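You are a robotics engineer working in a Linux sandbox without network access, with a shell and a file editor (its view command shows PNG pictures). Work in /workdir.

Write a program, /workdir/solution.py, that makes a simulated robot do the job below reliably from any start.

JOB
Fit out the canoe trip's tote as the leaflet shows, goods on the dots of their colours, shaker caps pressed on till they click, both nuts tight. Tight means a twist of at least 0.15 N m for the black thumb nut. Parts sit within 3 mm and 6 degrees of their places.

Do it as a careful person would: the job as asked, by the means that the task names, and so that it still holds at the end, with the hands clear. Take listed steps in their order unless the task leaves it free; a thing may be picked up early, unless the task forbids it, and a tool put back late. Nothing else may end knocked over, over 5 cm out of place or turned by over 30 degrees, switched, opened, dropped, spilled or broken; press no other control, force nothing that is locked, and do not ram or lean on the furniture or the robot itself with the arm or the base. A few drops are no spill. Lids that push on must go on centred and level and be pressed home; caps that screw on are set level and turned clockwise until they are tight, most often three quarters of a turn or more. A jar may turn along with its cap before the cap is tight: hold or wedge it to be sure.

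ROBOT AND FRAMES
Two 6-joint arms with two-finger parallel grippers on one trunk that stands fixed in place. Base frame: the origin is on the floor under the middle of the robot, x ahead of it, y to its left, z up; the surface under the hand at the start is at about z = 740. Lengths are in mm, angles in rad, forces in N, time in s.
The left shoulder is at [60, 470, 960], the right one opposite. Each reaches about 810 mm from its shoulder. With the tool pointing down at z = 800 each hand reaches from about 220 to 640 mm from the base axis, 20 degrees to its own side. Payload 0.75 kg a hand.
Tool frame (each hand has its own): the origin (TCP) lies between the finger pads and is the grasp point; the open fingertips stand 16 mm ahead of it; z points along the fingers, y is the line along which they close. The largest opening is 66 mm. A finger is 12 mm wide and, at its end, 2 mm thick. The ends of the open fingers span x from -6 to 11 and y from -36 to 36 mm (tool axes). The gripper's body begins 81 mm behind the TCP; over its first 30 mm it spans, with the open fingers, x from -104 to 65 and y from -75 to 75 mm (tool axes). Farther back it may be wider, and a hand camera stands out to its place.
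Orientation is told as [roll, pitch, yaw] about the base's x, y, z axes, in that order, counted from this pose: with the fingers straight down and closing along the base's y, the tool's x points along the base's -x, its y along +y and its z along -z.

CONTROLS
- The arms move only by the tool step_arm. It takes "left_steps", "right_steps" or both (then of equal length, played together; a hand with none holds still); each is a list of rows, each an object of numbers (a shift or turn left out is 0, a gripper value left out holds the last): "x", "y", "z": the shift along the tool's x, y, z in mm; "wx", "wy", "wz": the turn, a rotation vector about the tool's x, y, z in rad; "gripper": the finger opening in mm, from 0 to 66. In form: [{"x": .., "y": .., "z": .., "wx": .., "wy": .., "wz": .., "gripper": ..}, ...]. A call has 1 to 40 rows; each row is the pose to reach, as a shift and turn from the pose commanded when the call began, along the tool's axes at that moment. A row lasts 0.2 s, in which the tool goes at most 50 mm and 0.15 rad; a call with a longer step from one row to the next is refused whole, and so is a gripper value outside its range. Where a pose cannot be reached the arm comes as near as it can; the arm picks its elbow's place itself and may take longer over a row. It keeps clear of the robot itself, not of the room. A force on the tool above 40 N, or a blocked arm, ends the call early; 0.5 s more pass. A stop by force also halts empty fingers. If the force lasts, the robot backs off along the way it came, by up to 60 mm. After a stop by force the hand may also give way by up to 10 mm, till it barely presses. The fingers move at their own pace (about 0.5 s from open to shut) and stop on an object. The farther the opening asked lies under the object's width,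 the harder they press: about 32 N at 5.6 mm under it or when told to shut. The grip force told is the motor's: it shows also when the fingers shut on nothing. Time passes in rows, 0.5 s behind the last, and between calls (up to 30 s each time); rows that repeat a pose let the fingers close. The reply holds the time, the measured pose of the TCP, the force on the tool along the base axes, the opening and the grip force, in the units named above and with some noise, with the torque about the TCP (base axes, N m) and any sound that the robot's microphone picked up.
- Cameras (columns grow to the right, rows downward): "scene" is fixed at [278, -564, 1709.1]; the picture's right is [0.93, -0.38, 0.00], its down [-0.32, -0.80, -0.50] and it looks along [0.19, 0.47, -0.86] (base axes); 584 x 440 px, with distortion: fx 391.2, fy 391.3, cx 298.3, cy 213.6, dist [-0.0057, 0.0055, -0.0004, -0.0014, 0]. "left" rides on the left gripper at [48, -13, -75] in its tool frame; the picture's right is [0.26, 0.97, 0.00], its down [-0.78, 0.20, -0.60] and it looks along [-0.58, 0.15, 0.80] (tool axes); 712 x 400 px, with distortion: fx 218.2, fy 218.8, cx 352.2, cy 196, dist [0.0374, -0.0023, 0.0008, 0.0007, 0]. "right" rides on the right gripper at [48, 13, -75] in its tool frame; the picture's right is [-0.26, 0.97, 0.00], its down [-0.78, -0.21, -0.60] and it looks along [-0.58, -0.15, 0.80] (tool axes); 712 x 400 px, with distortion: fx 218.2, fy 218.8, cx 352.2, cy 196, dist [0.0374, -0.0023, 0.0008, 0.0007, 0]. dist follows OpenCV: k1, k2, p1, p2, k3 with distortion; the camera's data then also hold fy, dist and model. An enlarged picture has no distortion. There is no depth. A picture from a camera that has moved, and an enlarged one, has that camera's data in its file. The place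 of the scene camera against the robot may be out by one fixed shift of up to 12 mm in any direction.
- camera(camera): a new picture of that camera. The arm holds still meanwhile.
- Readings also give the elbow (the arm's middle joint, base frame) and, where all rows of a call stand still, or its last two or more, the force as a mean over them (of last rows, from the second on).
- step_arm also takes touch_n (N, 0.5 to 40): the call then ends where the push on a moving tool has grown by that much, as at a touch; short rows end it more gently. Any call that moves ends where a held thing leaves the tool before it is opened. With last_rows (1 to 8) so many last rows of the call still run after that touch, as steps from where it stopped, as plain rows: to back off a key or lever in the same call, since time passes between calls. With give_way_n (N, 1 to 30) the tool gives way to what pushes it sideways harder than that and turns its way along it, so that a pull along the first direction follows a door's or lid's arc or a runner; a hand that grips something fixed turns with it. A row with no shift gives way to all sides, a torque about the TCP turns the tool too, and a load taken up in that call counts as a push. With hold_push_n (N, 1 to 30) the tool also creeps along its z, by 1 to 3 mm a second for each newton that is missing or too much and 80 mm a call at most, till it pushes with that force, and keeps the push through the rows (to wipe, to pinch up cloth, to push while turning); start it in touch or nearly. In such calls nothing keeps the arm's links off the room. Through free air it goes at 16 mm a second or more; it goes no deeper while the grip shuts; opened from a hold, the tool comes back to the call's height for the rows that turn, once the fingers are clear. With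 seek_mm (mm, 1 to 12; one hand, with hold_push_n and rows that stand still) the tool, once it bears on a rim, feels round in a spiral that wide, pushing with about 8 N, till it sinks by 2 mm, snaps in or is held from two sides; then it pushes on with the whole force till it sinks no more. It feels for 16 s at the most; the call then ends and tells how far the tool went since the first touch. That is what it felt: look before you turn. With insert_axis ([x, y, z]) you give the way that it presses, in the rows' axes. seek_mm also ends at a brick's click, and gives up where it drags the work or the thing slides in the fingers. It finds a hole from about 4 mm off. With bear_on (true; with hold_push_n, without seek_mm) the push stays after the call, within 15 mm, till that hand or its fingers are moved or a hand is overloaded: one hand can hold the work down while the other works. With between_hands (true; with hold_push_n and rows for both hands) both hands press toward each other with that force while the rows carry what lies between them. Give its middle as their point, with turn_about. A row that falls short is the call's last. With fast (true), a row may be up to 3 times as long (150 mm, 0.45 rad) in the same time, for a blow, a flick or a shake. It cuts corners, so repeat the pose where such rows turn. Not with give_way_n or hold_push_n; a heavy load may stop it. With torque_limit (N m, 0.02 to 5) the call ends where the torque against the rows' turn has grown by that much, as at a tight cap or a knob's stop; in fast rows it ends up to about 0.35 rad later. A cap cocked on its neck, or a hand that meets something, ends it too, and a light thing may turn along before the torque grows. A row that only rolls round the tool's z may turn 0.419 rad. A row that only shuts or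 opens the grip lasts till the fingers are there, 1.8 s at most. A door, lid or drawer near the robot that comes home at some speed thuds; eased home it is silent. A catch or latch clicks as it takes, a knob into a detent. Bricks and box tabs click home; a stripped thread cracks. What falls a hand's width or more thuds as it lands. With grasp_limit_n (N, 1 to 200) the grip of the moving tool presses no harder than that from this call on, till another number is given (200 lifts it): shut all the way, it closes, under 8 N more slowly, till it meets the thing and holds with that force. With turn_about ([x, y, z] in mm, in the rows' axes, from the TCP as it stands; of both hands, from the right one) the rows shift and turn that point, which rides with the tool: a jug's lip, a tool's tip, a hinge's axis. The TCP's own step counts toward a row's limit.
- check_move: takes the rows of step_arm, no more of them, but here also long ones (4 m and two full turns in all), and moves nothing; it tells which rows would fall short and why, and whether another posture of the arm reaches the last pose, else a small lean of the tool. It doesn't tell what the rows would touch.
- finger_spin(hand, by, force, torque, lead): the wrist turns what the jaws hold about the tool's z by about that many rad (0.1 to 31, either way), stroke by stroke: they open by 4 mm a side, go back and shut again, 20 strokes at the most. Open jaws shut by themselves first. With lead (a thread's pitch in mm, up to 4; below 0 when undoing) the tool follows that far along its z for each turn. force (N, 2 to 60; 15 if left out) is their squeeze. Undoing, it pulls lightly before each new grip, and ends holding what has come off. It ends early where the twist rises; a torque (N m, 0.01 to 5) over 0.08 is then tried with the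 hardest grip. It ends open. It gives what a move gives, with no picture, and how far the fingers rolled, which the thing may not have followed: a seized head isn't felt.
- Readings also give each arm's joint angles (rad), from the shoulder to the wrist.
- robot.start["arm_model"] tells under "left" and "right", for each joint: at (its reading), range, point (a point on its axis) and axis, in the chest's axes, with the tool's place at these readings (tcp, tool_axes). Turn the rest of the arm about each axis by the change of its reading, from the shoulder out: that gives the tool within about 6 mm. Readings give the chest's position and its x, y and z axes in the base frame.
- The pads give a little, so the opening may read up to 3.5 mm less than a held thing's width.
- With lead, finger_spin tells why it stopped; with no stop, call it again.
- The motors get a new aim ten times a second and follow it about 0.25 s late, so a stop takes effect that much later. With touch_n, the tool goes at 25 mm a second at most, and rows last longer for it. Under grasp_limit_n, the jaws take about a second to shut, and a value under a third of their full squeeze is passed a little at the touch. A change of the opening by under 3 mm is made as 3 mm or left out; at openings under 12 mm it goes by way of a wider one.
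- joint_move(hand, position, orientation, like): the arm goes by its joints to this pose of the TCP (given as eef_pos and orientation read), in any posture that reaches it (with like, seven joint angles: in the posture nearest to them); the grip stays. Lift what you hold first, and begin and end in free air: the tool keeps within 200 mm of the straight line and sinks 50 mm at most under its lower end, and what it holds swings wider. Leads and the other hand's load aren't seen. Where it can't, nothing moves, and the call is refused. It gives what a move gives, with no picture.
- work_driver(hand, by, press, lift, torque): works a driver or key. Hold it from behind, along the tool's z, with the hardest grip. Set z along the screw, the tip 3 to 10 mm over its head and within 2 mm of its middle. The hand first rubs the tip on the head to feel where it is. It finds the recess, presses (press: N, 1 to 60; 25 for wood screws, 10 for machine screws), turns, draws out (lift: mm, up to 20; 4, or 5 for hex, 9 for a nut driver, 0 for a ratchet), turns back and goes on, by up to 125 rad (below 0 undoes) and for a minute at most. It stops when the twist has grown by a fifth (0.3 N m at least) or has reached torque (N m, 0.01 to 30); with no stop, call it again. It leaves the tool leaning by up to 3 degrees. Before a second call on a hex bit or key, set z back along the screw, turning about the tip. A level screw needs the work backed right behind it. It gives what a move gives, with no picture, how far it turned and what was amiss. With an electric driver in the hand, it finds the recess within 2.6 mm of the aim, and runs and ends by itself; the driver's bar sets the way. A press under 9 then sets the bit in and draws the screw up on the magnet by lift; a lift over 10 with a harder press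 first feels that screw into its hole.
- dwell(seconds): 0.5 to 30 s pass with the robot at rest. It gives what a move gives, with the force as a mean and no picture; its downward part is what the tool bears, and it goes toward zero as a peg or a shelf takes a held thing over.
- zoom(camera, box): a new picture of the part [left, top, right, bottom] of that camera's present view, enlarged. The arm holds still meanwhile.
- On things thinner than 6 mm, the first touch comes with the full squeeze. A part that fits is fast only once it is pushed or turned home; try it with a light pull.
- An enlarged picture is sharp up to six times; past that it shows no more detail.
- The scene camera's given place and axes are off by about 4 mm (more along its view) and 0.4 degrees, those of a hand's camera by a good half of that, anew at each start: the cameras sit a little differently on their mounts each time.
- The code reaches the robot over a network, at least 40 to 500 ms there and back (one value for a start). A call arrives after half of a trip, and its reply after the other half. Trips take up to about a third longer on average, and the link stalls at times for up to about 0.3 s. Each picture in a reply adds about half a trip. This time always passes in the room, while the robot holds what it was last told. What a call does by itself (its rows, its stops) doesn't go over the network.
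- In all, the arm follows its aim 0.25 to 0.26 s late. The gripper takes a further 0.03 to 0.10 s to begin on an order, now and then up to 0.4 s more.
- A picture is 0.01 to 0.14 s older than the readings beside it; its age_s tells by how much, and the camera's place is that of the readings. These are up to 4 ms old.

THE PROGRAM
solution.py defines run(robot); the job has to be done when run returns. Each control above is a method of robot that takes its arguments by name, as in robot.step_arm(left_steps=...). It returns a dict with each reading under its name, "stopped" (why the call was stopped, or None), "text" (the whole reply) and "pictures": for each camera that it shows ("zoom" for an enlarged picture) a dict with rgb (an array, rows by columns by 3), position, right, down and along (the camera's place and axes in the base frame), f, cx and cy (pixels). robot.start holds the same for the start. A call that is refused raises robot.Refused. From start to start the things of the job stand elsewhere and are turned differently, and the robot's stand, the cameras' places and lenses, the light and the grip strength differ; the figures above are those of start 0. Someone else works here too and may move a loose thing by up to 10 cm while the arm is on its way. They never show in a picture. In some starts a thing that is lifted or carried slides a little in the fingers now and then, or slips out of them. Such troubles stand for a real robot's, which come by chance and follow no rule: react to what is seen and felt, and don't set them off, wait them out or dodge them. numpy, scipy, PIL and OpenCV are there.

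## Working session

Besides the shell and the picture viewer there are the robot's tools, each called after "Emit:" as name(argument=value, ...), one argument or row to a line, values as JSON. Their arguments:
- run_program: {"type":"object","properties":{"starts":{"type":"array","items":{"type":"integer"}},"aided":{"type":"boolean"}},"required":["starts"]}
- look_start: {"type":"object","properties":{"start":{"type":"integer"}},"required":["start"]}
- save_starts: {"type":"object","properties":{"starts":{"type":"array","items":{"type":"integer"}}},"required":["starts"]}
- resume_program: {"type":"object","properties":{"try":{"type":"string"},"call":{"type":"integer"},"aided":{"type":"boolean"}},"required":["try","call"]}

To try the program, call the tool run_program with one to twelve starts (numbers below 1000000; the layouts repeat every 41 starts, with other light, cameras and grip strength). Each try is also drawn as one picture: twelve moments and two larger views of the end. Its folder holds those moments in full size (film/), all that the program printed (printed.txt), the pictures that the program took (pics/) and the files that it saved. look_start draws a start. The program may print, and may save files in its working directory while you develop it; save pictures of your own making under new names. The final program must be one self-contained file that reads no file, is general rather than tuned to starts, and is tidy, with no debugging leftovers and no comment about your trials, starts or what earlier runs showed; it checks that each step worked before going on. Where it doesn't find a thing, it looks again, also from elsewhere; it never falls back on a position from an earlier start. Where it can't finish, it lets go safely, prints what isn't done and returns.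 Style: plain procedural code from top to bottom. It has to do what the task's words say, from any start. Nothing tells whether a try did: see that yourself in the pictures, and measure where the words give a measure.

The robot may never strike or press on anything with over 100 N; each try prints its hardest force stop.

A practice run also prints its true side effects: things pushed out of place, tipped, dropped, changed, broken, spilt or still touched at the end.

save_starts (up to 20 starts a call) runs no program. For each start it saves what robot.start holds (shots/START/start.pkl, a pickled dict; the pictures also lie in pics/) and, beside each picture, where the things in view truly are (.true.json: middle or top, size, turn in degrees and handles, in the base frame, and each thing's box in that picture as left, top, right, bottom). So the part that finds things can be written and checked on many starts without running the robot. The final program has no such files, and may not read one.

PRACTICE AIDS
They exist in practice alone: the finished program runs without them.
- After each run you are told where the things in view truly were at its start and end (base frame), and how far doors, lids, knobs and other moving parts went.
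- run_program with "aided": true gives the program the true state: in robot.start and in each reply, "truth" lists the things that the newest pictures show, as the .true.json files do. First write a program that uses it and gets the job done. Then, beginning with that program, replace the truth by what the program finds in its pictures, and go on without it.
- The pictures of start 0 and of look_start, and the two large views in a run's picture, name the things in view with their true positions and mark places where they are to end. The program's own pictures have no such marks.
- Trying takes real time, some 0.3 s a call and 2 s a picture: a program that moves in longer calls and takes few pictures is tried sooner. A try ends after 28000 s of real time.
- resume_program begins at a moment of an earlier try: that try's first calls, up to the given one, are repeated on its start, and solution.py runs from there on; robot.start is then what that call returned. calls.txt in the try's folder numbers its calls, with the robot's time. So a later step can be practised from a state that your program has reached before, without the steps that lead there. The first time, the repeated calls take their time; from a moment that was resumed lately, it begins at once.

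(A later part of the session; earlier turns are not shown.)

```bash
cd /workdir/dev; sed -n 120,267p src/03_shapes.py; cat src/09_handle.py
```

```text
    for x in (-STUD_X, STUD_X):
        solids.append(drum(x, 0, 0, 13, 16, 13))
        barrels.append(((x, 0, 0), 12.9, (x, 0, 16), 12.9))
        edges += [ring(x, 0, 0, 12.9), ring(x, 0, 16, 12.9)] + [ring(x, 0, 16, 3.67)] * 2
    return shape(solids, edges, barrels)


def finger_shape(s):
    rows = ((16.5, -2, 8.5, 0, 2), (-35, -21, 23, 4.5, 24.5), (-50, -27, 30, 6.5, 27), (-81, -25, 25, 7.5, 28))
    return shape([hull([(x, s * y, z) for z, x0, x1, y0, y1 in rows for x in (x0, x1) for y in (y0, y1)])])


def palm_shape(s):
    return shape([block((-18, 18), (-75, 75), (-96, -80)), block((38, 65), (-26 * s, 0), (-90, -66)),
                  block((-104, -55), (-21, 21), (-137, -96)), block((-55, 60), (-21, 21), (-130, -96)),
                  drum(0, 0, -230, 45, -130, 45)])


SHAPES = {
    "table": shape([block((0, 690), (-650, 650), (-40, 0))],
                   [edge((350, 650, 0), (0, 650, 0), (0, -650, 0), (350, -650, 0))]),
    "leaflet": shape([hull([(x, y, z) for y in (-212, 212) for x, z in ((0, 0), (152, 263), (200, 0))])],
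                     [edge((0, -212, 0), (0, 212, 0)), edge((48.5, -202, 84), (48.5, 202, 84))]),
    "tote": tote_shape(),
    "long divider": divider_shape(133.8, (-PITCH, 0, PITCH), 1),
    "short divider": divider_shape(67.9, (0,), -1),
    "rack": shape([block((-76, 76), (-24, 144), (0, 8))]
                  + [block((28 * s, 52 * s), (y + 3.3 * t, y + 8.3 * t), (0, 22))
                     for s in (-1, 1) for t in (-1, 1) for y in RACK_ROWS]),
    "bar": bar_shape(),
    "shaker": turned_shape([(0, 23.9), (73.8, 23.9), (73.8, 18), (84, 18)],
                           [(0, 23.9), (73.8, 23.9), (73.8, 18), (84, 18)]),
    "capped shaker": turned_shape([(0, 23.9), (85, 23.9), (85, 22.9), (89, 22.9)],
                                  [(0, 23.9), (74.4, 23.9), (89, 22.9)]),
    "flask": turned_shape([(0, 24.3), (87.8, 24.3), (99.8, 14), (112.7, 14), (113.7, 13)],
                          [(0, 24.3), (87.8, 24.3), (99.8, 14), (113.7, 13)]),
    "tin": turned_shape([(0, 23.3), (84, 23.3), (84, 23.5), (93.5, 23.5), (95, 22)], [(0, 23.3), (84, 23.5), (95, 22)]),
    "cap": turned_shape([(0, 23.8), (10, 23.8), (10, 22.9), (14, 22.9)], [(0, 23.8), (0, 20.0), (14, 22.9)]),
    "nut": turned_shape([(2.4, 13.7), (14.4, 13.6)], [(2.4, 13.7), (14.4, 13.5), (14.4, 3.37), (14.4, 3.37)]),
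    "finger+": finger_shape(1),
    "finger-": finger_shape(-1),
    "left palm": palm_shape(1),
    "right palm": palm_shape(-1),
    "base": shape([block((-300, 168), (-585, 585), (700, 830))]
                  + [drum(x, y, 830, 100, 960, 100) for x, y, _ in SHOULDER.values()]),
    "limb": shape([drum(0, 0, -40, 45, FOREARM, 35)]),
}


def fingers(T, width):
    return [{"kind": "finger+", "pose": T @ pose((0, width / 2, 0))},
            {"kind": "finger-", "pose": T @ pose((0, -width / 2, 0))}]


def hand_parts(hand, T, width):
    return fingers(T, width) + [{"kind": hand + " palm", "pose": T}]


def arm_parts(hand, q, width):
    """The fingers, the palm and the two limbs of an arm, as things."""
    T = true_tool(hand, q)
    joints = [SHOULDER[hand], links(hand, q)[0], apply(T, (0, 0, -WRIST_TO_TCP))]
    parts = hand_parts(hand, T, width)
    for start, (x, y, z) in zip(joints, np.diff(joints, axis=0)):
        parts.append({"kind": "limb",
                      "pose": pose(start, rot_z(math.atan2(y, x)) @ rot_y(math.atan2(math.hypot(x, y), z)))})
    return parts


def other_arm(hand):
    return arm_parts(OTHER[hand], ARMS[OTHER[hand]]["q"], ARMS[OTHER[hand]]["width"])


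def all_but(things, *left_out):
    return [thing for thing in things if not any(thing is one for one in left_out)]


def forget(thing):
    THINGS[:] = all_but(THINGS, thing)


def lose(thing):
    forget(thing)
    MISSING.append(thing)


def lies(thing):
    return thing["pose"][2, 2] < 0.5


def middle_of(thing):
    return thing["pose"] @ pose(HOLDS[thing["kind"]][3] / 2 * UP)


def upside_down(thing):
    return thing["pose"] @ pose(HOLDS[thing["kind"]][3] * UP, rot_x(math.pi))


def on_its_side(kind, P):
    """The pose of a good that lies with its middle over the level frame P, and its top toward P's x."""
    return P @ pose((-HOLDS[kind][3] / 2, 0, 24), rot_y(math.pi / 2))


def footing(thing):
    """The frame about which a thing on the table may have shifted and turned: its own, or a level one where it lies."""
    return pose(middle_of(thing)[:3, 3]) if lies(thing) else thing["pose"]


def riders_of(thing):
    return [rider for rider in THINGS if rider.get("on") is thing]


def put(thing, T):
    """Give a thing a new pose; what stands on it goes along."""
    for rider in riders_of(thing):
        rider["pose"] = T @ inverse(thing["pose"]) @ rider["pose"]
    thing["pose"] = T


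def solids_of(things, grow=0.0):
    """The planes, middles and radii of all solids of these things, in the base frame."""
    planes, middles, radii = [np.zeros((0, PLANES, 4))], [np.zeros((0, 3))], [np.zeros(0)]
    for thing in things:
        form = SHAPES[thing["kind"]]
        planes.append(form["planes"] @ inverse(thing["pose"]) - (0, 0, 0, grow))
        middles.append(apply(thing["pose"], form["middles"]))
        radii.append(form["radii"] + 2 * abs(grow))
    return np.concatenate(planes), np.concatenate(middles), np.concatenate(radii)


def hidden(points, eye, solids):
    """Which of the points have one of the solids between them and the eye."""
    planes, middles, radii = solids
    rays = points - eye
    length = np.linalg.norm(rays, axis=1, keepdims=True)
    along = np.clip((rays / length) @ (middles - eye).T, 0, length)
    point, solid = np.nonzero(((middles - eye) ** 2).sum(1)
                              - along * (2 * (rays / length) @ (middles - eye).T - along) < radii ** 2)
    near = np.einsum("nkj,nj->nk", planes[solid, :, :3], points[point]) + planes[solid, :, 3]
    far = (planes[..., :3] @ eye + planes[..., 3])[solid]
    cut = near / np.where(near == far, 1e-9, near - far)
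    enter = np.where(near > 0, np.where(far > 0, 2.0, cut), 0.0).max(1, initial=0)
    leave = np.where((near <= 0) & (far > 0), cut, 1.0).min(1, initial=1)
    result = np.zeros(len(points), bool)
    result[point[enter < leave]] = True
    return result


# ---------------------------------------------------------------- looking, taking and leaving

SLIDES = ([pose(axes=rot_y(turn)) for turn in np.radians(range(-28, 29, 4))]
          + [pose((x, 0, z), rot_y(turn))
             for x in (-5, 0, 5) for z in (-4, 0, 4, 8) for turn in (-0.1, 0, 0.1) if x or z])


def corners_of(thing):
    return apply(thing["pose"], np.vstack(SHAPES[thing["kind"]]["corners"]))


def around(P, half, height):
    return apply(P, [(a * half, b * half, z) for a in (-1, 1) for b in (-1, 1) for z in (0, height)])


def level(thing):
    put(thing, flat(*thing["pose"][:2, 3], yaw_of(thing["pose"])))


def fit_standing(views, thing, doubt=2.5):
    """Fit a thing that stands on the table, with all that is on it; raises Trouble if it isn't there."""
    level(thing)
    group = [thing] + riders_of(thing)
    turn = 0.0 if thing["kind"] in ROUND else 0.3 * doubt
    entry = loose(thing, (doubt, doubt, 0.3 if thing["kind"] == "bar" else 0.8), (0.15, 0.15, turn))
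    shares = fit(views, group, [entry])
    dbg('    fit', thing['name'], overall(shares), sum(n for _, n in shares), 'moved', six(inverse(entry['first']) @ thing['pose']))  #DBG
    if overall(shares) < 0.42:
        put(thing, entry["first"])
        raise Trouble(f"the {thing['name']} isn't where it was")


def fit_rider(views, thing):
    """Fit a thing by itself on the base on which it stands; returns the share of its edges that were found."""
    entry = loose(thing, (2, 2, 0.3), (0.2, 0.2, 0))
    share = overall(fit(views, [thing], [entry]))
    dbg('    rider', thing['name'], share, thing['pose'][:3, 3] - entry['first'][:3, 3])  #DBG
    if share < 0.4:
        thing["pose"] = entry["first"]
    return share


def fit_held(views, hand, base=None):
    """Fit the thing in the hand, which may have slid in the fingers, and the one that it is going to.

    Returns the share of the held thing's edges that were found.
    """
    held, T = ARMS[hand]["held"], tool(hand)
    pinch, group = T @ pose((0, 0, 10)), [] if base is None else [base] + riders_of(base)
    first = held["pose"]

    def in_fingers():
        return loose(held, (1.5, 0.3, 1.5), (0.3, 1.5, 0.3), pinch)

    def fit_all():
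        free = [in_fingers()] + [loose(view, 1.5, 0.3, T) for view in views if view["hand"] != hand]
        if base is not None:
            level(base)
            free.append(loose(base, (2, 2, 0.8), (0.15, 0.15, 0.6), pose((*T[:2, 3], TABLE))))
        shares = fit(views, [held] + group, free)
        dbg('    held', held['name'], np.array(shares[0]), overall(shares[1:]), 'slid', six(inverse(pinch) @ held['pose'] @ inverse(first) @ pinch), 'base', six(inverse(free[-1]['about']) @ free[-1]['item']['pose'] @ inverse(free[-1]['first']) @ free[-1]['about']))  #DBG
        if base is not None and overall(shares[1:]) < 0.4:
            put(base, free[-1]["first"])
            raise Trouble(f"the {base['name']} isn't where it was")
        return overall(shares[:1])

    def best_of(poses):
        tries = []
        for held["pose"] in poses:
            tries.append((overall(fit(views, [held], [in_fingers()])), held["pose"]))
        return max(tries, key=lambda entry: entry[0])

    share = fit_all()
    if share < 0.6 or len(views) > 1 and share < 0.75:
        tries = [(share + 0.1, held["pose"])]
        room = HOLDS[held["kind"]][3] - apply(inverse(first), pinch[:3, 3])[2]
        sunk = best_of([first @ pose(-depth * UP) for depth in np.arange(0, max(room, 0) + 5, 3.0)])[1]
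        for start in (first, sunk):
            tries.append(best_of([pinch @ slide @ inverse(pinch) @ start for slide in SLIDES]))
        held["pose"] = max(tries, key=lambda entry: entry[0])[1]
        share = fit_all()
    held["in hand"] = inverse(T) @ held["pose"]
    return share


def check_held(views, hand, base):
    if fit_held(views, hand, base) < 0.4:
        raise Trouble(f"the {ARMS[hand]['held']['name']} doesn't show in the fingers")


def watch(hand, points, toward, distance=280.0):
    """Move a free hand to where its camera sees as many of the points as it can, looking roughly along toward."""
    rng, middle, stands = np.random.default_rng(4), points.mean(0), []
    solids, blinds = obstacles(hand), solids_of(THINGS + other_arm(hand), -0.6)
    for _ in range(500):
        yaw, pitch = rng.uniform(-math.pi, math.pi), rng.uniform(0.5, 1.3)
        sight = math.cos(pitch) * heading(yaw) - math.sin(pitch) * UP
        eye = middle - sight * distance * rng.uniform(0.8, 1.5)
        T = lookout(hand, middle, eye, yaw + rng.normal() * 0.6)
        q = joints_for(hand, T, 0.1)
        if q is not None and T[2, 3] > TABLE + 190 and T[2, 2] < -0.45:
            view = wide_view(hand, T)
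            seen = (in_frame(view, project(view, points), 20) & ~hidden(points, eye, blinds)
                    & ~hidden(points, eye, solids_of(fingers(T, OPEN), 2.0)))
            stands.append((3 * seen.mean() + abs(sight @ toward) - np.linalg.norm(eye - middle) / distance, q))
    open_wide(hand)
    stands = [q for _, q in sorted(stands, key=lambda stand: -stand[0])
              if room_for(moving_parts(hand, q), solids) >= FAR]
    for q in stands[:6]:
        legs = route(hand, ARMS[hand]["aim"], q)
        if legs:
            return follow(hand, legs)
    raise Trouble(f"the {hand} hand finds no place to look from")


def open_wide(hand):
    if ARMS[hand]["width"] < OPEN - 3:
        set_fingers(hand, OPEN)


def look_before_grasp(thing, hand):
    views = [snap(hand, corners_of(thing), 15)]
    if thing.get("askew"):
        first, tries = thing["pose"], []
        for wide in (3.5, 6.0, 10.0):
            thing["pose"] = first
            shares = [overall(fit_askew(views, thing, doubt)) for doubt in (wide, 1.0)]
            tries.append((shares[-1] - 0.015 * wide, thing["pose"]))
        share, thing["pose"] = max(tries, key=lambda entry: entry[0])
        shows = share > 0.36
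        dbg('    askew fit', np.array([s for s, _ in tries]), six(inverse(first) @ thing['pose']))  #DBG
    else:
        fit_standing(views, thing.get("on") or thing)
        shows = not thing.get("on") or fit_rider(views, thing) >= 0.25 or thing["kind"] not in ROUND
    if not shows:
        thing["on"] = None
        raise Trouble(f"the {thing['name']} isn't where it was")


def grasp(thing, hand, grip, opening, rise, width):
    """Look at the thing and grip it where it is that wide, from right above or, if it is askew, along the fingers."""
    arm, way = ARMS[hand], -(thing["pose"] @ grip)[:3, 2] if thing.get("askew") else UP
    travel(hand, posture(hand, shifted(thing["pose"] @ grip, rise * way)))
    open_wide(hand)
    look_before_grasp(thing, hand)
    P, T = thing["pose"], thing["pose"] @ grip
    if opening < OPEN - 3:
        set_fingers(hand, opening)
    if thing.get("askew"):
        glide(hand, shifted(T, 0.7 * rise * way))
    glide(hand, shifted(T, 12 * way))
    settle(hand, T, [(0, 0, 10)], 0.6 if thing["kind"] == "nut" else 1.0, way)
    close_on(hand, width)
    dbg('  gripped', thing['name'], arm['width'], six(inverse(T) @ tool(hand)))  #DBG
    if abs(arm["width"] + 1.2 - width) > 3.0:
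        set_fingers(hand, opening)
        glide(hand, shifted(T, rise * way))
        raise Trouble(f"the {thing['name']} isn't in the fingers")
    seat = inverse(tool(hand)) @ P
    thing["in hand"] = shifted(seat, (0, -(seat @ grip @ (0, 0, 10, 1))[1], 0))
    arm["held"], ARMS[OTHER[hand]]["held"] = thing, None


def take(thing, plan):
    """Grip the thing as planned, and lift it."""
    hand, place = plan["hand"], source_of(thing)
    thing["pose"] = plan["from"]["pose"]
    grasp(thing, hand, plan["grip"], place["opening"], place["rise"], HOLDS[thing["kind"]][2])
    thing.update(home=(thing["pose"], thing.get("on")), on=None)
    lift(hand, place["rise"])


def lift(hand, rise):
    """Take the fingers straight up; at the end of the arm's reach the hand leans for it."""
    path = [raised(hand, ARMS[hand]["q"], height) for height in np.linspace(0, rise, 2 + int(rise / 10))[1:]]
    path = [q for q in path if q is not None]
    if path and not sweep(hand, path, 15.0):
        raise Trouble(f"the {hand} hand was stopped on its way up")


def let_go(hand, opening, rise):
    """Open the fingers and lift them straight off the thing."""
    ARMS[hand]["held"] = None
    set_fingers(hand, min(OPEN, opening))
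    lift(hand, rise)


def over(hand, P, height):
    """The tool pose that holds the thing in the hand that high over the pose P."""
    return shifted(P @ inverse(ARMS[hand]["held"]["in hand"]), height * UP)


def hover(hand, P, height, marks, within):
    """Bring the held thing that high over P, with its marks right to within that much sideways."""
    settle(hand, over(hand, P, height), apply(ARMS[hand]["held"]["in hand"], marks), within)


def lower(hand, P, height, pace=6.0):
    """Push the held thing down to that height over P; returns how far over P it got."""
    if not glide(hand, over(hand, P, height), pace, pressing=True):
        raise Trouble(f"the {hand} hand was stopped on its way down")
    dbg('    lower', height, six(inverse(P) @ ARMS[hand]['held']['pose']), ARMS[hand]['force'])  #DBG
    return ARMS[hand]["held"]["pose"][2, 3] - P[2, 3]


def off_by(thing, P, marks=((0, 0, 0),)):
    """How far the thing's marks lie from their places, sideways and in height."""
    miss = apply(thing["pose"], marks) - apply(P, marks)
    return np.linalg.norm(miss[:, :2], axis=1).max(), np.abs(miss[:, 2]).max()


def stand(hand, P, within):
    """Stand the held thing down at P; it is lifted and set down again while it lands too far off."""
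    for attempt in range(5):
        hover(hand, P, 3, [(0, 0, 0)], 0.7 * within)
        height = lower(hand, P, -2.5, 4.0)
        if height > 4.0:
            raise Trouble(f"the {ARMS[hand]['held']['name']} doesn't go down")
        if off_by(ARMS[hand]["held"], P)[0] < within * (1 + 0.15 * attempt):
            return


def enter(hand, P, mouth, ends):
    """Feed the held thing into guides that begin at the height mouth; returns whether it went in."""
    for _ in range(5):
        hover(hand, P, mouth + 3, ends, 0.6)
        if lower(hand, P, mouth - 7, 2.0) < mouth - 4.5:
            return True
    return False


def leave(hand, P, base):
    """Let go of the held thing, which stands at about P."""
    thing = ARMS[hand]["held"]
    thing.update(on=base, pose=pose((*thing["pose"][:2, 3], P[2, 3]), P[:3, :3]))
    place = source_of(thing)
    let_go(hand, place["opening"], place["rise"])


def set_down(hand, P, base):
    """Stand the held thing at P, on the table or on a base."""
    thing = ARMS[hand]["held"]
    travel(hand, posture(hand, over(hand, P, site(thing, P, base)["rise"])))
    fit_held([snap(hand, corners_of(thing), 15)], hand)
    if "divider" in thing["kind"]:
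        enter(hand, P, 14, [(-50, 0, 0), (50, 0, 0)])
    else:
        hover(hand, P, 6, [(0, 0, 0)], 1.5)
    lower(hand, P, -3, 3.0)
    leave(hand, P, base)


def hand_over(giver, places):
    """Pass the held thing to the other hand."""
    thing = ARMS[giver]["held"]
    grip, opening, offer = exchange_plan(giver, places)
    dbg('hand over', giver, thing['name'], six(inverse(thing['in hand'])), six(grip), offer)  #DBG
    travel(giver, offer)
    check_held([snap(giver, corners_of(thing), 15)], giver, None)
    thing["askew"] = True
    grasp(thing, OTHER[giver], grip, opening, APPROACH, HOLDS[thing["kind"]][2])
    set_fingers(giver, min(OPEN, ARMS[giver]["width"] + 14))
    glide(giver, aimed(giver) @ pose((0, 0, -APPROACH)), 10.0)
    park(giver)


def bring_round(hand, places):
    """Pass the held thing from hand to hand till the grip suits one of the places; returns hand, pose and base."""
    thing = ARMS[hand]["held"]
    for passes in range(4):
        if passes:
            hand_over(hand, places)
            hand = OTHER[hand]
        check_held([snap(hand, corners_of(thing), 15)], hand, None)
        for place in places:
            found = stances(place, hand, inverse(thing["in hand"]))
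            if found:
                thing["askew"] = False
                return hand, min(found, key=lambda stance: stance["cost"])["pose"], place["base"]
    raise Trouble(f"no grip on the {thing['name']} suits its place")


def put_back(hand):
    """Stand the held thing where it was taken, or else on the nearest free spot that a hand reaches."""
    thing = ARMS[hand]["held"]
    places = [thing["home"]] if "home" in thing and has_room(thing, thing["home"][0]) else []
    if "divider" not in thing["kind"]:
        spots = sorted(free_spots(thing), key=lambda P: np.linalg.norm(P[:3, 3] - thing["pose"][:3, 3]))
        places += [(P, None) for P in spots[::2]]
    set_down(*bring_round(hand, [site(thing, P, base) for P, base in places]))


def lay_down(hand):
    """Lower the held thing, as it is, till it or the hand is about to touch, and let go of it."""
    solids, path = obstacles(hand), [ARMS[hand]["aim"]]
    for depth in range(3, 450, 3):
        q = joints_for(hand, shifted(aimed(hand), -depth * UP), -0.07)
        if q is None or room_for(moving_parts(hand, q), solids) < 1:
            break
        path.append(q)
    sweep(hand, path, 10.0)
    let_go(hand, ARMS[hand]["width"] + 12, 40)


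def free_hands():
    """Put back what a hand still holds, and take both hands up and away."""
    for hand in HANDS:
        if ARMS[hand]["held"] is not None and ARMS[hand]["held"]["kind"] in HOLDS and ARMS[hand]["width"] > 2:
            try:
                put_back(hand)
            except Trouble as trouble:
                print(f"Mishap: {trouble}.")
                dbg('TROUBLE', trouble, [f.name for f in traceback.extract_tb(trouble.__traceback__)])  #DBG
            break
    for hand, arm in ARMS.items():
        if arm["held"] is not None and arm["held"]["kind"] in HOLDS:
            arm["held"]["askew"] = True
            if arm["width"] > 2:
                lay_down(hand)
        arm["held"] = None
        if arm["width"] < OPEN - 3:
            set_fingers(hand, min(OPEN, arm["width"] + 10))
        higher = raised(hand, arm["q"], 60.0)
        if higher is not None and tool(hand)[2, 3] < TABLE + 230:
            sweep(hand, [higher], 15.0)
        open_wide(hand)
    for hand in HANDS:
        park(hand)
```

```bash
cd /workdir/dev; ls /workdir | head -30; ls /workdir/tries 2>/dev/null | tail -12; cat d.sh r.sh; cat lg.py | head -80
```

```text
__pycache__
dev
pics
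runs
shots
solution.py
start0
#!/bin/bash
# d.sh run [extra grep -v pattern]
grep -v -E "${2:-XXXX}" /workdir/runs/$1/dbg.txt | sed -E 's/\[\[([0-9.]+, [0-9.]+)\](, \[[0-9., ]+\])*\]/[\1]/; s/ sd .*//; s/np.float32//; s/ +/ /g' | cut -c1-${W:-170}
#!/bin/bash
# r.sh run : recovery story
W=${W:-190} ./d.sh $1 'settle|lower|dots|sight|calib|search |either way' | sed -E "s/'carry_out', //; s/np.float64//g" | grep -E "DROP|TROUBLE|closely|pick up|hand over|askew fit|aside |!!${2}" | grep -v 'snap' | grep -v "far: [0-9]*, the hardest at [0-9]* N'\]" | grep -v 'torque' | head -${N:-45}
"""offline helpers for logs"""
import sys,pickle,os,numpy as np,cv2
sys.path.insert(0,'/workdir')
import solution as S
from solution import *
S.dbg=lambda *a: print(*[np.round(v,2).tolist() if isinstance(v,(np.ndarray,float,np.floating)) else v for v in a])
def load(run):
    L=pickle.load(open(f'/workdir/runs/{run}/log.pkl','rb'))
    V={}
    for e in L:
        if e[0]=='view':
            v=dict(e[1]); v['rgb']=cv2.imdecode(v['rgb'],1); v['things']=e[2]; v['truth']=e[3]; v['trims']=e[4]; V[v['call']]=v
    return L,V
def use(v):
    for h in HANDS: ARMS[h]={'trim':v['trims'][h],'stand':true_stand(h,v['trims'][h])}
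    THINGS[:]=v['things']
def save(imgs,name='a',cols=2,scale=1.0):
    imgs=[cv2.resize(i,None,fx=scale,fy=scale,interpolation=cv2.INTER_AREA if scale<1 else cv2.INTER_CUBIC) for i in imgs]
    h=max(i.shape[0] for i in imgs); w=max(i.shape[1] for i in imgs)
    rows=-(-len(imgs)//cols); out=np.zeros((rows*h,cols*w,3),np.uint8)
    for k,i in enumerate(imgs):
        if i.ndim==2: i=np.dstack([i]*3)
        out[k//cols*h:k//cols*h+i.shape[0],k%cols*w:k%cols*w+i.shape[1]]=np.clip(i,0,255)
    cv2.imwrite(f'/workdir/pics/{name}.png',out[...,::-1])
def lifted(v): return (np.sqrt(v['rgb']/255.)*255).astype(np.uint8)
def overlay(v,things,others=None,lift=False,col=(255,0,255)):
    im=lifted(v) if lift else v['rgb'].copy()
    for t in things:
        _,px,_=outline(v,t,things if others is None else others)
        for p in px: cv2.circle(im,(int(round(p[0]*8)),int(round(p[1]*8))),5,col,-1,cv2.LINE_AA,3)
    cv2.putText(im,str(v['call']),(5,20),0,0.6,(255,255,0),2)
    return im
def rect(v,T,o,a,b,ra,rb,k=4,step=10,lift=True,label=''):
    """image on the plane o + s*a + t*b (frame T); s to the right, t upward"""
    s,t=np.meshgrid(np.arange(ra[0],ra[1],1/k),np.arange(rb[1],rb[0],-1/k))
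    P=np.array(o,float)+s[...,None]*np.array(a,float)+t[...,None]*np.array(b,float)
    im=cv2.remap(lifted(v) if lift else v['rgb'],project(v,apply(T,P)).astype(np.float32),None,cv2.INTER_CUBIC)
    ov=im.copy()
    for x in range(int(np.ceil(ra[0]/step))*step,int(ra[1]),step):
        c=int(round((x-ra[0])*k)); cv2.line(ov,(c,0),(c,im.shape[0]),(0,255,255) if x else (255,0,0),1)
    for y in range(int(np.ceil(rb[0]/step))*step,int(rb[1]),step):
        r=int(round((rb[1]-y)*k)); cv2.line(ov,(0,r),(im.shape[1],r),(0,255,255) if y else (255,0,0),1)
    im=cv2.addWeighted(im,0.7,ov,0.3,0)
    every=step*(1 if step*k>=36 else 2)
    for x in range(int(np.ceil(ra[0]/every))*every,int(ra[1]),every): cv2.putText(im,str(x),(int((x-ra[0])*k)-8,12),0,0.35,(255,255,255),1)
    for y in range(int(np.ceil(rb[0]/every))*every,int(rb[1]),every): cv2.putText(im,str(y),(1,int((rb[1]-y)*k)+4),0,0.35,(255,255,255),1)
    cv2.putText(im,str(v['call'])+label,(30,30),0,0.5,(255,255,0),1)
    return im
def survey_of(run):
    L,V=load(run); vs=[V[c] for c in [e for e in L if e[0]=='survey'][0][1]]; use(vs[-1]); return L,vs
def truth_of(s):
    import json,glob
    d={}
    for f in glob.glob(f'/workdir/shots/{s}/pics/*.true.json'):
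        e=json.load(open(f)); e=e if isinstance(e,list) else e.get('things',e)
        for t in e: d[(t['name'],tuple(t['centre']))]=t
    return list(d.values())
def mosaic(vs,z=740,cell=2.5):
    corner=(150,-750); size=(int(800/cell),int(1500/cell))
    st=[]
    for v in vs:
        im,seen=plan_view(v,z,corner,size,cell); im[~seen]=np.nan; st.append(im)
    st=np.array(st); m=np.nan_to_num(np.nanmedian(st,0)); n=(~np.isnan(st[...,0])).sum(0)
    return m.transpose(1,0,2)[::-1,::-1].copy(),n.T[::-1,::-1]
def jac(hand,q):
    T=forward(hand,q); J=[]
    for j in range(6):
        U=forward(hand,q+1e-5*np.eye(6)[j]); J.append(np.r_[(U[:3,3]-T[:3,3])/1e3,turn_of(pose(axes=U[:3,:3]@T[:3,:3].T))]/1e-5)
    return np.array(J).T
def enter(v):
    """state as it was at a view"""
    use(v); th=[dict(t) for t in v['things']]; THINGS[:]=th
    for t in th:
        if t.get('on') is not None: t['on']=named(t['on']['name'])[0]
    for h in HANDS: ARMS[h].update(held=None,width=66.,q=parking(h))
    ARMS[v['hand']].update(q=v['q'],width=v['width'])
def held_of(v):
    return min((t for t in THINGS if 'in hand' in t),key=lambda t:np.linalg.norm((v['tool']@t['in hand'])[:3,3]-t['pose'][:3,3]))
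def state(path):
    arms,things=pickle.load(open('/workdir/runs/'+path+'.pkl','rb'))[:2]; ARMS.update(arms); THINGS[:]=things
```

```bash
cd /workdir/dev; cat src/07_survey.py
```

```text
# ---------------------------------------------------------------- finding the loose things

SURVEY = (((250, 430), (280, 460), 0.0), ((330, 330), (470, 600), 0.9), ((330, 440), (470, 450), 0.0),
          ((410, 400), (690, 430), 0.0), ((370, 470), (480, 240), -1.1), ((390, 200), (700, 130), -0.1),
          ((340, 170), (500, 130), 0.0), ((330, 130), (390, -20), -0.9), ((260, 240), (390, 220), 0.0),
          ((270, 140), (290, 130), 0.0))


def survey_views(attempt):
    """Pictures of the whole table from both hands; each attempt looks from other places."""
    views = []
    for hand in HANDS:
        s = SIDE[hand]
        for (ex, ey), (x, y), yaw in SURVEY:
            eye = np.array([ex, s * ey, 1160.0]) + 60 * min(attempt, 1) * heading(s * (2.1 * attempt - 0.5))
            T = lookout(hand, (x, s * y, TABLE), eye, s * yaw)
            q = joints_for(hand, T)
            if q is not None:
                sweep(hand, [q], 40.0)
                views.append(snap(hand, apply(T, [(x, y, 350) for x in (-70, 150) for y in (-300, 300)])))
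            else: dbg('survey pose out of reach', hand, ex, ey)  #DBG
        park(hand)
    return views


CELL = 2.0
CORNER = (170.0, -760.0)
CELLS = (350, 760)
ROUND = ("flask", "shaker", "capped shaker", "tin", "cap", "nut")
YAWS = {"table": (2, 0.25), "leaflet": (20, 1), "tote": (60, 1.5), "rack": (15, 1), "bar": (90, 1.5),
        **{kind: (0, 1) for kind in ROUND}}
SPANS = {"long divider": (134, 30), "short divider": (68, 30), "bar": (150, 11)}
COLOURS = {
    "oil flask": (0.17, 0.02, -0.80), "syrup flask": (0.11, -0.39, -0.92), "soap flask": (-0.63, -0.31, -0.02),
    "match tin": (-0.34, -0.34, -0.35), "salt shaker": (0.04, 0.01, -0.02), "pepper shaker": (-0.96, -0.99, -1.0),
    "cinnamon shaker": (-0.28, -0.71, -1.02), "chili shaker": (-0.15, -0.94, -1.02),
    "cap": (-0.70, -0.20, -0.52), "nut": (-0.75, -0.78, -0.75),
}
PATTERNS = {
    "table": {0: SHAPES["table"]["edges"]},
    "leaflet": {0: edge((0, -212, 0), (0, 212, 0)), 84: edge((48.5, -202, 0), (48.5, 202, 0))},
    "tote": {52: np.vstack([edge((-x, -y, 0), (x, -y, 0), (x, y, 0), (-x, y, 0), (-x, -y, 0))
                            for x, y in ((139.5, 73.5), (129.5, 63.5))])},
    "long divider": {60: np.vstack([edge((-134, y, 0), (134, y, 0)) for y in (-2.5, 2.5)])},
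    "short divider": {60: np.vstack([edge((-68, y, 0), (68, y, 0)) for y in (-2.5, 2.5)])},
    "bar": {14: np.vstack([edge((-134, y, 0), (134, y, 0)) for y in (-11, 11)]
                          + [ring(x, 0, 0, r) for x in (-STUD_X, STUD_X) for r in (13, 13, 4, 4)])},
    "nut": {14: np.vstack([ring(0, 0, 0, 13.5), ring(0, 0, 0, 3.5)])},
    "cap": {14: ring(0, 0, 0, 23.2)},
    "shaker": {74: ring(0, 0, 0, 23.9), 84: ring(0, 0, 0, 18)},
    "flask": {88: ring(0, 0, 0, 24.3), 114: ring(0, 0, 0, 13.7)},
    "capped shaker": {89: ring(0, 0, 0, 23.2)},
    "tin": {95: ring(0, 0, 0, 22.6)},
}


def edge_map(views, z, corner=CORNER, cells=CELLS):
    """Where the views agree on an edge in the plane z over the table, as twice its angle in a complex number."""
    total, count = 0, 0.7
    for view in views:
        image, seen = plan_view(view, TABLE + z, corner, cells, CELL)
        slope = (cv2.Sobel(image, -1, 1, 0) + 1j * cv2.Sobel(image, -1, 0, 1)) / 8
        doubled = (slope ** 2).sum(2)
        seen = cv2.erode(seen.astype(np.uint8), np.ones((3, 3)))
        total, count = total + seen * doubled / (np.abs(doubled) + 3.0 ** 2), count + seen
    return (total / count).astype(np.complex64)


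def pattern_of(thing):
    if thing["kind"] != "rack":
        return PATTERNS[thing["kind"]]
    seats = [(inverse(thing["pose"]) @ rider["pose"], PATTERNS[rider["kind"]][60]) for rider in riders_of(thing)]
    return {68: np.vstack([rows + (*seat[:2, 3], 0, 0, 0, 0) for seat, rows in seats])}


def matches(maps, views, pattern, yaws, count):
    """The best few level poses for a thing, by how well its pattern of edges lies on the maps."""
    best, turn = -1.0, 0.0
    for yaw in yaws:
        score = 0.0
        for z, rows in pattern.items():
            if z not in maps:
                maps[z] = edge_map(views, z)
            points, along = rows[:, :3] @ rot_z(yaw).T / CELL, rows[:, 3:] @ rot_z(yaw).T
            half = np.abs(points[:, :2]).max(0).astype(int) + 2
            doubled = -(along[:, 0] + 1j * along[:, 1]) ** 2 / len(rows) / len(pattern)
            for part in (np.real, np.imag):
                kernel = np.zeros(2 * half[::-1] + 1, np.float32)
                np.add.at(kernel, tuple((np.rint(points[:, :2]).astype(int) + half).T[::-1]), part(doubled))
                score = score + cv2.filter2D(part(maps[z]).copy(), -1, kernel, borderType=cv2.BORDER_CONSTANT)
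        best, turn = np.maximum(best, score), np.where(score > best, yaw, turn)
    peaks = np.argwhere(best == cv2.dilate(best, np.ones((15, 15))))
    peaks = peaks[np.argsort(-best[tuple(peaks.T)])[:count]]
    return [(best[j, i], flat(CORNER[0] + CELL * i, CORNER[1] + CELL * j, turn[j, i])) for j, i in peaks]


def colour_of(thing, views):
    """The colour of a round thing, as the logarithm of its ratio to the table's around it."""
    bands = {"nut": ((14.4,), 9), "cap": ((14,), 15), "flask": ((25, 45, 93), 24)}
    heights, radius = bands.get(thing["kind"], ((15, 30, 42), 23.9))
    turns = np.arange(24) * math.pi / 12
    points = apply(thing["pose"], [(*((20 if z == 93 else radius) * heading(a))[:2], z)
                                   for z in heights for a in turns])
    around = apply(flat(*footing(thing)[:2, 3]), [r * heading(a) for r in (45, 70, 95) for a in turns])
    solids, ratios = solids_of(all_but(THINGS, thing) + [thing], -0.5), []
    for view in views:
        colours = []
        for places in (points, around):
            pixels = project(view, places)
            keep = in_frame(view, pixels) & ~hidden(places, view["pose"][:3, 3], solids) & ~covered(view, places)
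            colours.append(2 * np.log(sampled(toned(view), pixels[keep][None])[0] + 8) if keep.sum() > 5 else None)
        if colours[0] is not None and colours[1] is not None:
            ratios.extend(colours[0] - np.median(colours[1], axis=0))
    return np.median(ratios, axis=0) if ratios else np.full(3, 9.0)


def colour_miss(name, colour):
    miss = colour - COLOURS.get(name, colour)
    return np.linalg.norm(miss - 0.65 * miss.mean())


def has_room(thing, T):
    """Whether the thing at T would rest on the table or on something known, and be clear of all else."""
    for table in named("table"):
        x, y, _ = apply(inverse(table["pose"]) @ T, (0, 0, 0))
        if x < (300 if thing["kind"] == "leaflet" else 5) or abs(y) > 645:
            return False
    solids = solids_of(all_but(THINGS, thing, *named("table"), *riders_of(thing)))
    return (gap(apply(T, 0.8 * skin_of(thing) + UP), solids) > 0
            and (T[2, 3] < TABLE + 1 or gap(apply(T, [-2 * UP]), solids) < 0))


def best_views(thing, views, count=3):
    group = [thing] + riders_of(thing)
    return sorted(views, key=lambda view: -sum(len(outline(view, part, THINGS)[0]) for part in group))[:count]


def refine(thing, views):
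    """Fit a thing on the table to the pictures that show most of it; returns how well it fits."""
    shift, turn = (4, 3.0) if lies(thing) else (2, 0.0 if thing["kind"] in ROUND else 0.7)
    entry = loose(thing, (shift, shift, 0.0 if thing["kind"] == "table" else 0.3), (0, 0, turn), footing(thing))
    return overall(fit(best_views(thing, views), [thing] + riders_of(thing), [entry], reach=8))


def adopt(wanted, scores, poses, least, base):
    """Share out the places among the missing things by their scores; returns the things that got one."""
    scores, found = np.reshape(scores, (-1, len(wanted))), []
    for row, column in zip(*linear_sum_assignment(scores, maximize=True)):
        if scores[row, column] > least:
            found.append(wanted[column])
            put(wanted[column], poses[row][column])
            wanted[column]["on"] = base
    THINGS.extend(found)
    MISSING[:] = all_but(MISSING, *found)
    return found


def search(kind, views, maps, least, floor):
    """Look for the missing things of one kind at that height over the table."""
    wanted, scores, poses = [thing for thing in MISSING if thing["kind"] == kind], [], []
    most, step = YAWS[kind]
    yaws = yaw_of(wanted[0]["pose"]) + np.radians(np.arange(-most, most + step / 2, step))
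    pattern = {z + floor: rows for z, rows in pattern_of(wanted[0]).items()}
    for score, T in matches(maps, views, pattern, yaws, len(wanted) + 24):
        T = shifted(T, floor * UP)
        if score <= least or len(poses) >= len(wanted) + 2 or kind != "table" and not has_room(wanted[0], T):
            continue
        trial, misses = {"kind": kind, "pose": T}, [0.0] * len(wanted)
        if kind in ROUND and refine(trial, views) < 0.3:
            continue
        if kind in ROUND and not floor:
            colour = colour_of(trial, views)
            misses = [colour_miss(thing["name"], colour) for thing in wanted]
        scores.append([score - 0.6 * max(0.0, miss - 0.15) for miss in misses])
        poses.append([T] * len(wanted))
    dbg('    search', kind, floor, np.array([max(row) for row in scores]))  #DBG
    for thing in adopt(wanted, scores, poses, least, named("tote")[0] if floor else None):
        refine(thing, views)


def either_way(thing, T, views, asides=(0,)):
    """Fit a good that lies near T, with its top toward either end; returns the best score and pose.

    It is looked for all along its axis, and at these distances beside that.
    """
    trial = dict(thing, pose=T)
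    views = best_views(trial, views)
    for step, sides in ((11, asides), (6, (0,))):
        tries = []
        for start in (trial["pose"], upside_down(trial)):
            for along, aside in itertools.product(range(-45, 46, step), sides):
                trial["pose"] = start @ pose((0, aside, along))
                tries.append((refine(trial, views), trial["pose"]))
        share, trial["pose"] = max(tries, key=lambda entry: entry[0])
    dbg('    either way', thing['name'], share, 'other', max(s for s, P in tries if P[:3, 2] @ trial['pose'][:3, 2] < 0), footing(trial)[:2, 3], trial['pose'][:2, 2], colour_miss(thing["name"], colour_of(trial, views)))  #DBG
    return share - 0.6 * max(0.0, colour_miss(thing["name"], colour_of(trial, views)) - 0.2), trial["pose"]


def search_fallen(views, maps, least):
    """Look for the missing goods lying on their sides on the table."""
    wanted, tries = [thing for thing in MISSING if thing["name"] in GOODS], []
    pattern = {24: np.vstack([edge((-42, y, 0), (42, y, 0)) for y in (-25.5, 25.5)]
                             + [edge((x, -20, 0), (x, 20, 0)) for x in (-42, 42)])}
    taken = all_but(THINGS, *named("table"))
    for _, P in matches(maps, views, pattern, np.radians(range(0, 180, 5)), 80) if wanted else ():
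        trial = {"kind": "shaker", "pose": on_its_side("shaker", P)}
        core = apply(trial["pose"], 0.8 * skin_of(trial) + 8 * UP)
        if len(tries) < len(wanted) + 6 and on_table([P[:3, 3]], -10, 690) and gap(core, solids_of(taken)) > 0:
            tries.append([either_way(thing, on_its_side(thing["kind"], P), views, (-20, -10, 0, 10, 20))
                          for thing in wanted])
            if max(score for score, _ in tries[-1]) > least:
                taken.append(trial)
    for thing in adopt(wanted, [[score for score, _ in row] for row in tries],
                       [[T for _, T in row] for row in tries], least, None) if tries else ():
        thing["askew"] = True


def wood_map(views, z, corner, cells):
    """Where the views show the reddish wood of the dividers in the plane z over the table, from -1 to 1."""
    total, count = 0, 0.7
    for view in views:
        image, seen = plan_view(view, TABLE + z, corner, cells, CELL)
        here, all_over = (2 * np.log((part[..., 0] + 8) / (part[..., 2] + 8))
                          for part in (image, toned(view)[::8, ::8]))
        total, count = total + seen * np.tanh((here - np.percentile(all_over, 20) - 0.75) / 0.2), count + seen
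    return total / count


def rectangles(views, near, half, breadth):
    """The frames in which a wooden rectangle, lying any way round near a place, fits the pictures best."""
    rng, cell, corner = np.random.default_rng(5), np.array([CELL, CELL, 5.0]), np.array([*(near[:2] - 260), TABLE])
    edges, wood = (np.array([layer(views, z, corner, (260, 260)) for z in range(0, 125, 5)]).T
                   for layer in (edge_map, wood_map))
    x, y, _ = apply(inverse(named("table")[0]["pose"]), np.mgrid[:260, :260, :1].T[0] * cell + corner).T
    wood[(x < 10) | (x > 680) | (np.abs(y) > 640)] = -0.5
    for planes, middle, radius in zip(*solids_of(all_but(THINGS, *named("table")))):
        box = tuple(slice(*np.clip((mid + np.array([-6 - radius, radius + 6]) - low) / step, 0, size).astype(int))
                    for mid, low, step, size in zip(middle, corner, cell, edges.shape))
        depth = ((np.moveaxis(np.mgrid[box], 0, -1) * cell + corner) @ planes[:, :3].T + planes[:, 3]).max(-1)
        edges[box][depth < 5] = 0
        wood[box] = np.minimum(wood[box], np.select([depth < 0, depth < 5], [-2, 0], 1))
    rim = edge(*[(x * half, y * breadth, 0) for x, y in ((-1, -1), (1, -1), (1, 1), (-1, 1), (-1, -1))])
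    rim = rim[::len(rim) // 40]
    guesses, spread = np.array([[*near[:2], TABLE + 30, 0, 0, 0]]), np.array([70, 70, 20, 9, 0.2, 9])
    for blur, count, keep in ((5, 120000, 2000), (4, 60000, 600), (3, 30000, 200), (2, 20000, 80), (1.5, 15000, 16)):
        trials = np.vstack([guesses, rng.choice(guesses, count) + spread * rng.normal(size=(count, 6))])
        axes = Rotation.from_euler("ZYX", trials[:, 3:]).as_matrix()
        outer, inner = ((rim[:, :3] * shrink @ axes.transpose(0, 2, 1) + trials[:, None, :3] - corner) / cell
                        for shrink in (1.0, (0.9, 0.6, 0.0)))
        field = gaussian_filter(edges, (blur / CELL, blur / CELL, 0)) * blur / 2
        on_rim, within = (volume.take(np.ravel_multi_index(np.rint(points).astype(int).T, volume.shape, "clip").T)
                          for volume, points in ((field, outer), (wood, inner)))
        score = ((0.4 * within - (on_rim * ((axes[:, 0] - 1j * axes[:, 1]) @ rim[:, 3:].T) ** 2).real).mean(1)
                 + 0.15 * np.minimum(0, outer[..., 2].min(1)))
        order = np.argsort(-score)
        order = order[np.sort(np.unique(trials[order, :3] // (36 / blur), axis=0, return_index=True)[1])][:keep]
        guesses, spread = trials[order], blur * np.array([1.2, 1.2, 1, 1.5 / half, 1.5 / half, 1.5 / breadth])
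    return [pose(trials[k, :3], axes[k]) for k in order]


def fit_askew(views, thing, doubt):
    """Fit a thing that may lie any way round; returns the share of its edge points that were found and their number."""
    turn = doubt * np.array([0.7, 0.7, 0.0] if thing["kind"] in ROUND else [1.5, 0.5, 0.5])
    return fit(views, [thing], [loose(thing, doubt, turn, middle_of(thing))])[0]


def strange_places(views, near):
    """The places around near where the views show something other than the table and the known things."""
    corner, total, count = near[:2] - 300, 0, 1.5
    points = np.column_stack([np.mgrid[:120, :120].T.reshape(-1, 2) * 5.0 + corner, np.full(120 * 120, TABLE + 24)])
    solids = solids_of(all_but(THINGS, *named("table")), 3.0)
    for view in views:
        eye, (image, seen) = view["pose"][:3, 3], plan_view(view, TABLE + 24, corner, (120, 120), 5.0)
        behind = eye + (points - eye) * (eye[2] - TABLE) / (eye[2] - TABLE - 24)
        x, y, _ = apply(inverse(named("table")[0]["pose"]), behind).T
        seen &= (~hidden(behind, eye, solids) & (x > 5) & (x < 600) & (np.abs(y) < 645)).reshape(seen.shape)
        if seen.any():
            colour = 2 * np.log(image + 8)
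            colour = seen[..., None] * (colour - np.median(colour[seen], axis=0))
            colour -= cv2.resize(median_filter(colour[1::3, 1::3], (9, 9, 1)), (120, 120))
            colour -= 0.5 * colour.mean(2, keepdims=True)
            total, count = total + seen * np.minimum(1, np.linalg.norm(colour, axis=2) / 0.3), count + seen
    field = gaussian_filter(total / count, 2.5) / (1 + ((points - near) ** 2).sum(1).reshape(120, 120) / 400 ** 2)
    peaks = np.flatnonzero(field == cv2.dilate(field, np.ones((15, 15))))
    STATE['field'] = field  #DBG
    return points[peaks[np.argsort(-field.flat[peaks])[:4]]]


def guesses_for(thing, views):
    """Frames in which the middle of a fallen thing might lie."""
    kind, near = thing["kind"], thing["pose"][:3, 3]
    if kind in SPANS:
        return [T for P in rectangles(views, near, *SPANS[kind]) for quarter in (range(4) if kind == "bar" else (1, 3))
                for T in [P @ pose(axes=rot_x(quarter * math.pi / 2))] if kind != "bar" or T[2, 2] > -0.3]
    _, _, width, top, _ = HOLDS[kind]
    return [pose((x, y, TABLE + (width * math.sin(tilt) + top * abs(math.cos(tilt))) / 2), rot_z(turn) @ rot_y(tilt))
            for x, y, _ in strange_places(views, near) for tilt in np.linspace(0, math.pi, 9)
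            for turn in np.linspace(0, 2 * math.pi, 1 + int(15 * math.sin(tilt)), endpoint=False)]


def merit_of(trial, views, doubt):
    """Fit a guess at a fallen thing; it loses by sinking into things, by floating and by copying a known thing."""
    put(trial, shifted(trial["pose"], max(0.0, TABLE - corners_of(trial)[:, 2].min()) * UP))
    share = overall(fit_askew(best_views(trial, views, 4), trial, doubt))
    points = apply(trial["pose"], skin_of(trial))
    room = gaps(points, solids_of(all_but(THINGS, *named("table"))))
    astray = abs(min(room.min(), points[:, 2].min() - TABLE))
    miss = colour_miss(trial["name"], colour_of(trial, views)) if trial["kind"] in ROUND else 0.0
    return share - np.maximum(0.0, (astray - 3, (room < 6).mean() - 0.3, miss - 0.25)) @ (0.03, 0.8, 0.6)


def search_askew(thing, views):
    """Look for a thing near where it has fallen, lying or leaning any way round."""
    trials = [dict(thing, pose=T @ pose(-HOLDS[thing["kind"]][3] / 2 * UP)) for T in guesses_for(thing, views)]
    trials += [dict(thing, pose=shifted(thing["pose"], -fall * UP))
               for fall in np.arange(0, thing["pose"][2, 3] - TABLE + 8, 8)]
    for doubt, keep in ((4.0 if thing["kind"] in SPANS else 9.0, 24), (4.0, 8), (2.0, 1)):
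        for trial in trials:
            trial["score"] = merit_of(trial, views, doubt)
        trials.sort(key=lambda trial: -trial["score"])
        if keep == 1: dbg('    askew', thing['name'], [(round(float(t['score']), 2), middle_of(t)[:3, 3].round().tolist(), round(math.degrees(tilt_of(t['pose'])))) for t in trials[:3]])  #DBG
        del trials[keep:]
    if adopt([thing], [trials[0]["score"]], [[trials[0]["pose"]]], 0.7 if thing["kind"] in SPANS else 0.55, None):
        thing["askew"] = True


def new_thing(name, kind=None):
    return {"kind": kind or name, "name": name, "pose": flat(0, 0)}


def named(name):
    return [thing for thing in THINGS if thing["name"] == name]


def survey(views):
    """Find the missing things on the table or in the tote, with more pictures from elsewhere while some don't show."""
    for attempt in range(3):
        views, maps = views + (survey_views(attempt) if attempt else []), {}
        for least in (0.52, 0.36):
            for kind in YAWS:
                floors = [0.0]
                if kind in ROUND and named("tote") and riders_of(named("tote")[0]):
                    floors += {round(P[2, 3] - TABLE) for P in perches()} if kind in ("cap", "nut") else [FLOOR]
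                for floor in floors:
                    if any(thing["kind"] == kind for thing in MISSING):
                        search(kind, views, maps, least, floor)
            if any("in hand" in thing for thing in THINGS + MISSING):
                search_fallen(views, maps, least + 0.08)
                for thing in [thing for thing in MISSING if thing["kind"] in HOLDS]:
                    if thing.get("askew", False) == (least > 0.5):
                        search_askew(thing, views)
        if not MISSING:
            return
    raise Trouble("not to be found: " + ", ".join(thing["name"] for thing in MISSING))


def find_all():
    """Find everything that the job needs, and what stands around it."""
    rack = new_thing("rack")
    for y in RACK_ROWS:
        THINGS.append(dict(new_thing("short divider" if y else "long divider"), on=rack, pose=flat(0, y, z=TABLE + 8)))
    MISSING.extend([new_thing("table"), new_thing("leaflet"), rack, new_thing("bar")])
    MISSING.extend(new_thing(name, kind) for name, (kind, *_) in GOODS.items())
    MISSING.extend(new_thing(name) for name in ["cap"] * 4 + ["nut"] * 2)
    survey(survey_views(0))


def loose_things():
    return [thing for thing in THINGS if thing["kind"] in HOLDS and not thing.get("on")]


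def find_again():
    """Find anew all that stands loose on the table, or has left the fingers."""
    views = survey_views(0)
    for thing in loose_things():
        lose(thing)
    for thing in named("tote") + named("rack"):
        if (thing["kind"] == "tote" or riders_of(thing)) and refine(thing, views) < 0.4:
            lose(thing)
    survey(views)
```

```bash
cd /workdir/dev; ls /workdir/runs | tail -25; ./r.sh 057_174 2>/dev/null | head -5; ls /workdir/runs/057* | head -20
```

```text
054_start92
054_start94
055_start124
055_start126
055_start129
055_start133
056_start164
056_start165
056_start166
056_start167
056_start168
056_start169
056_start170
056_start171
057_start171
057_start172
057_start173
057_start174
057_start175
057_start176
057_start177
057_start178
057_start179
057_start180
dry
/workdir/runs/057_start171:
calls.txt
dbg.txt
film
film.png
k0.pkl
k1.pkl
k10.pkl
k11.pkl
k12.pkl
k13.pkl
k14.pkl
k15.pkl
k16.pkl
k17.pkl
k18.pkl
k19.pkl
k2.pkl
k20.pkl
k21.pkl
```

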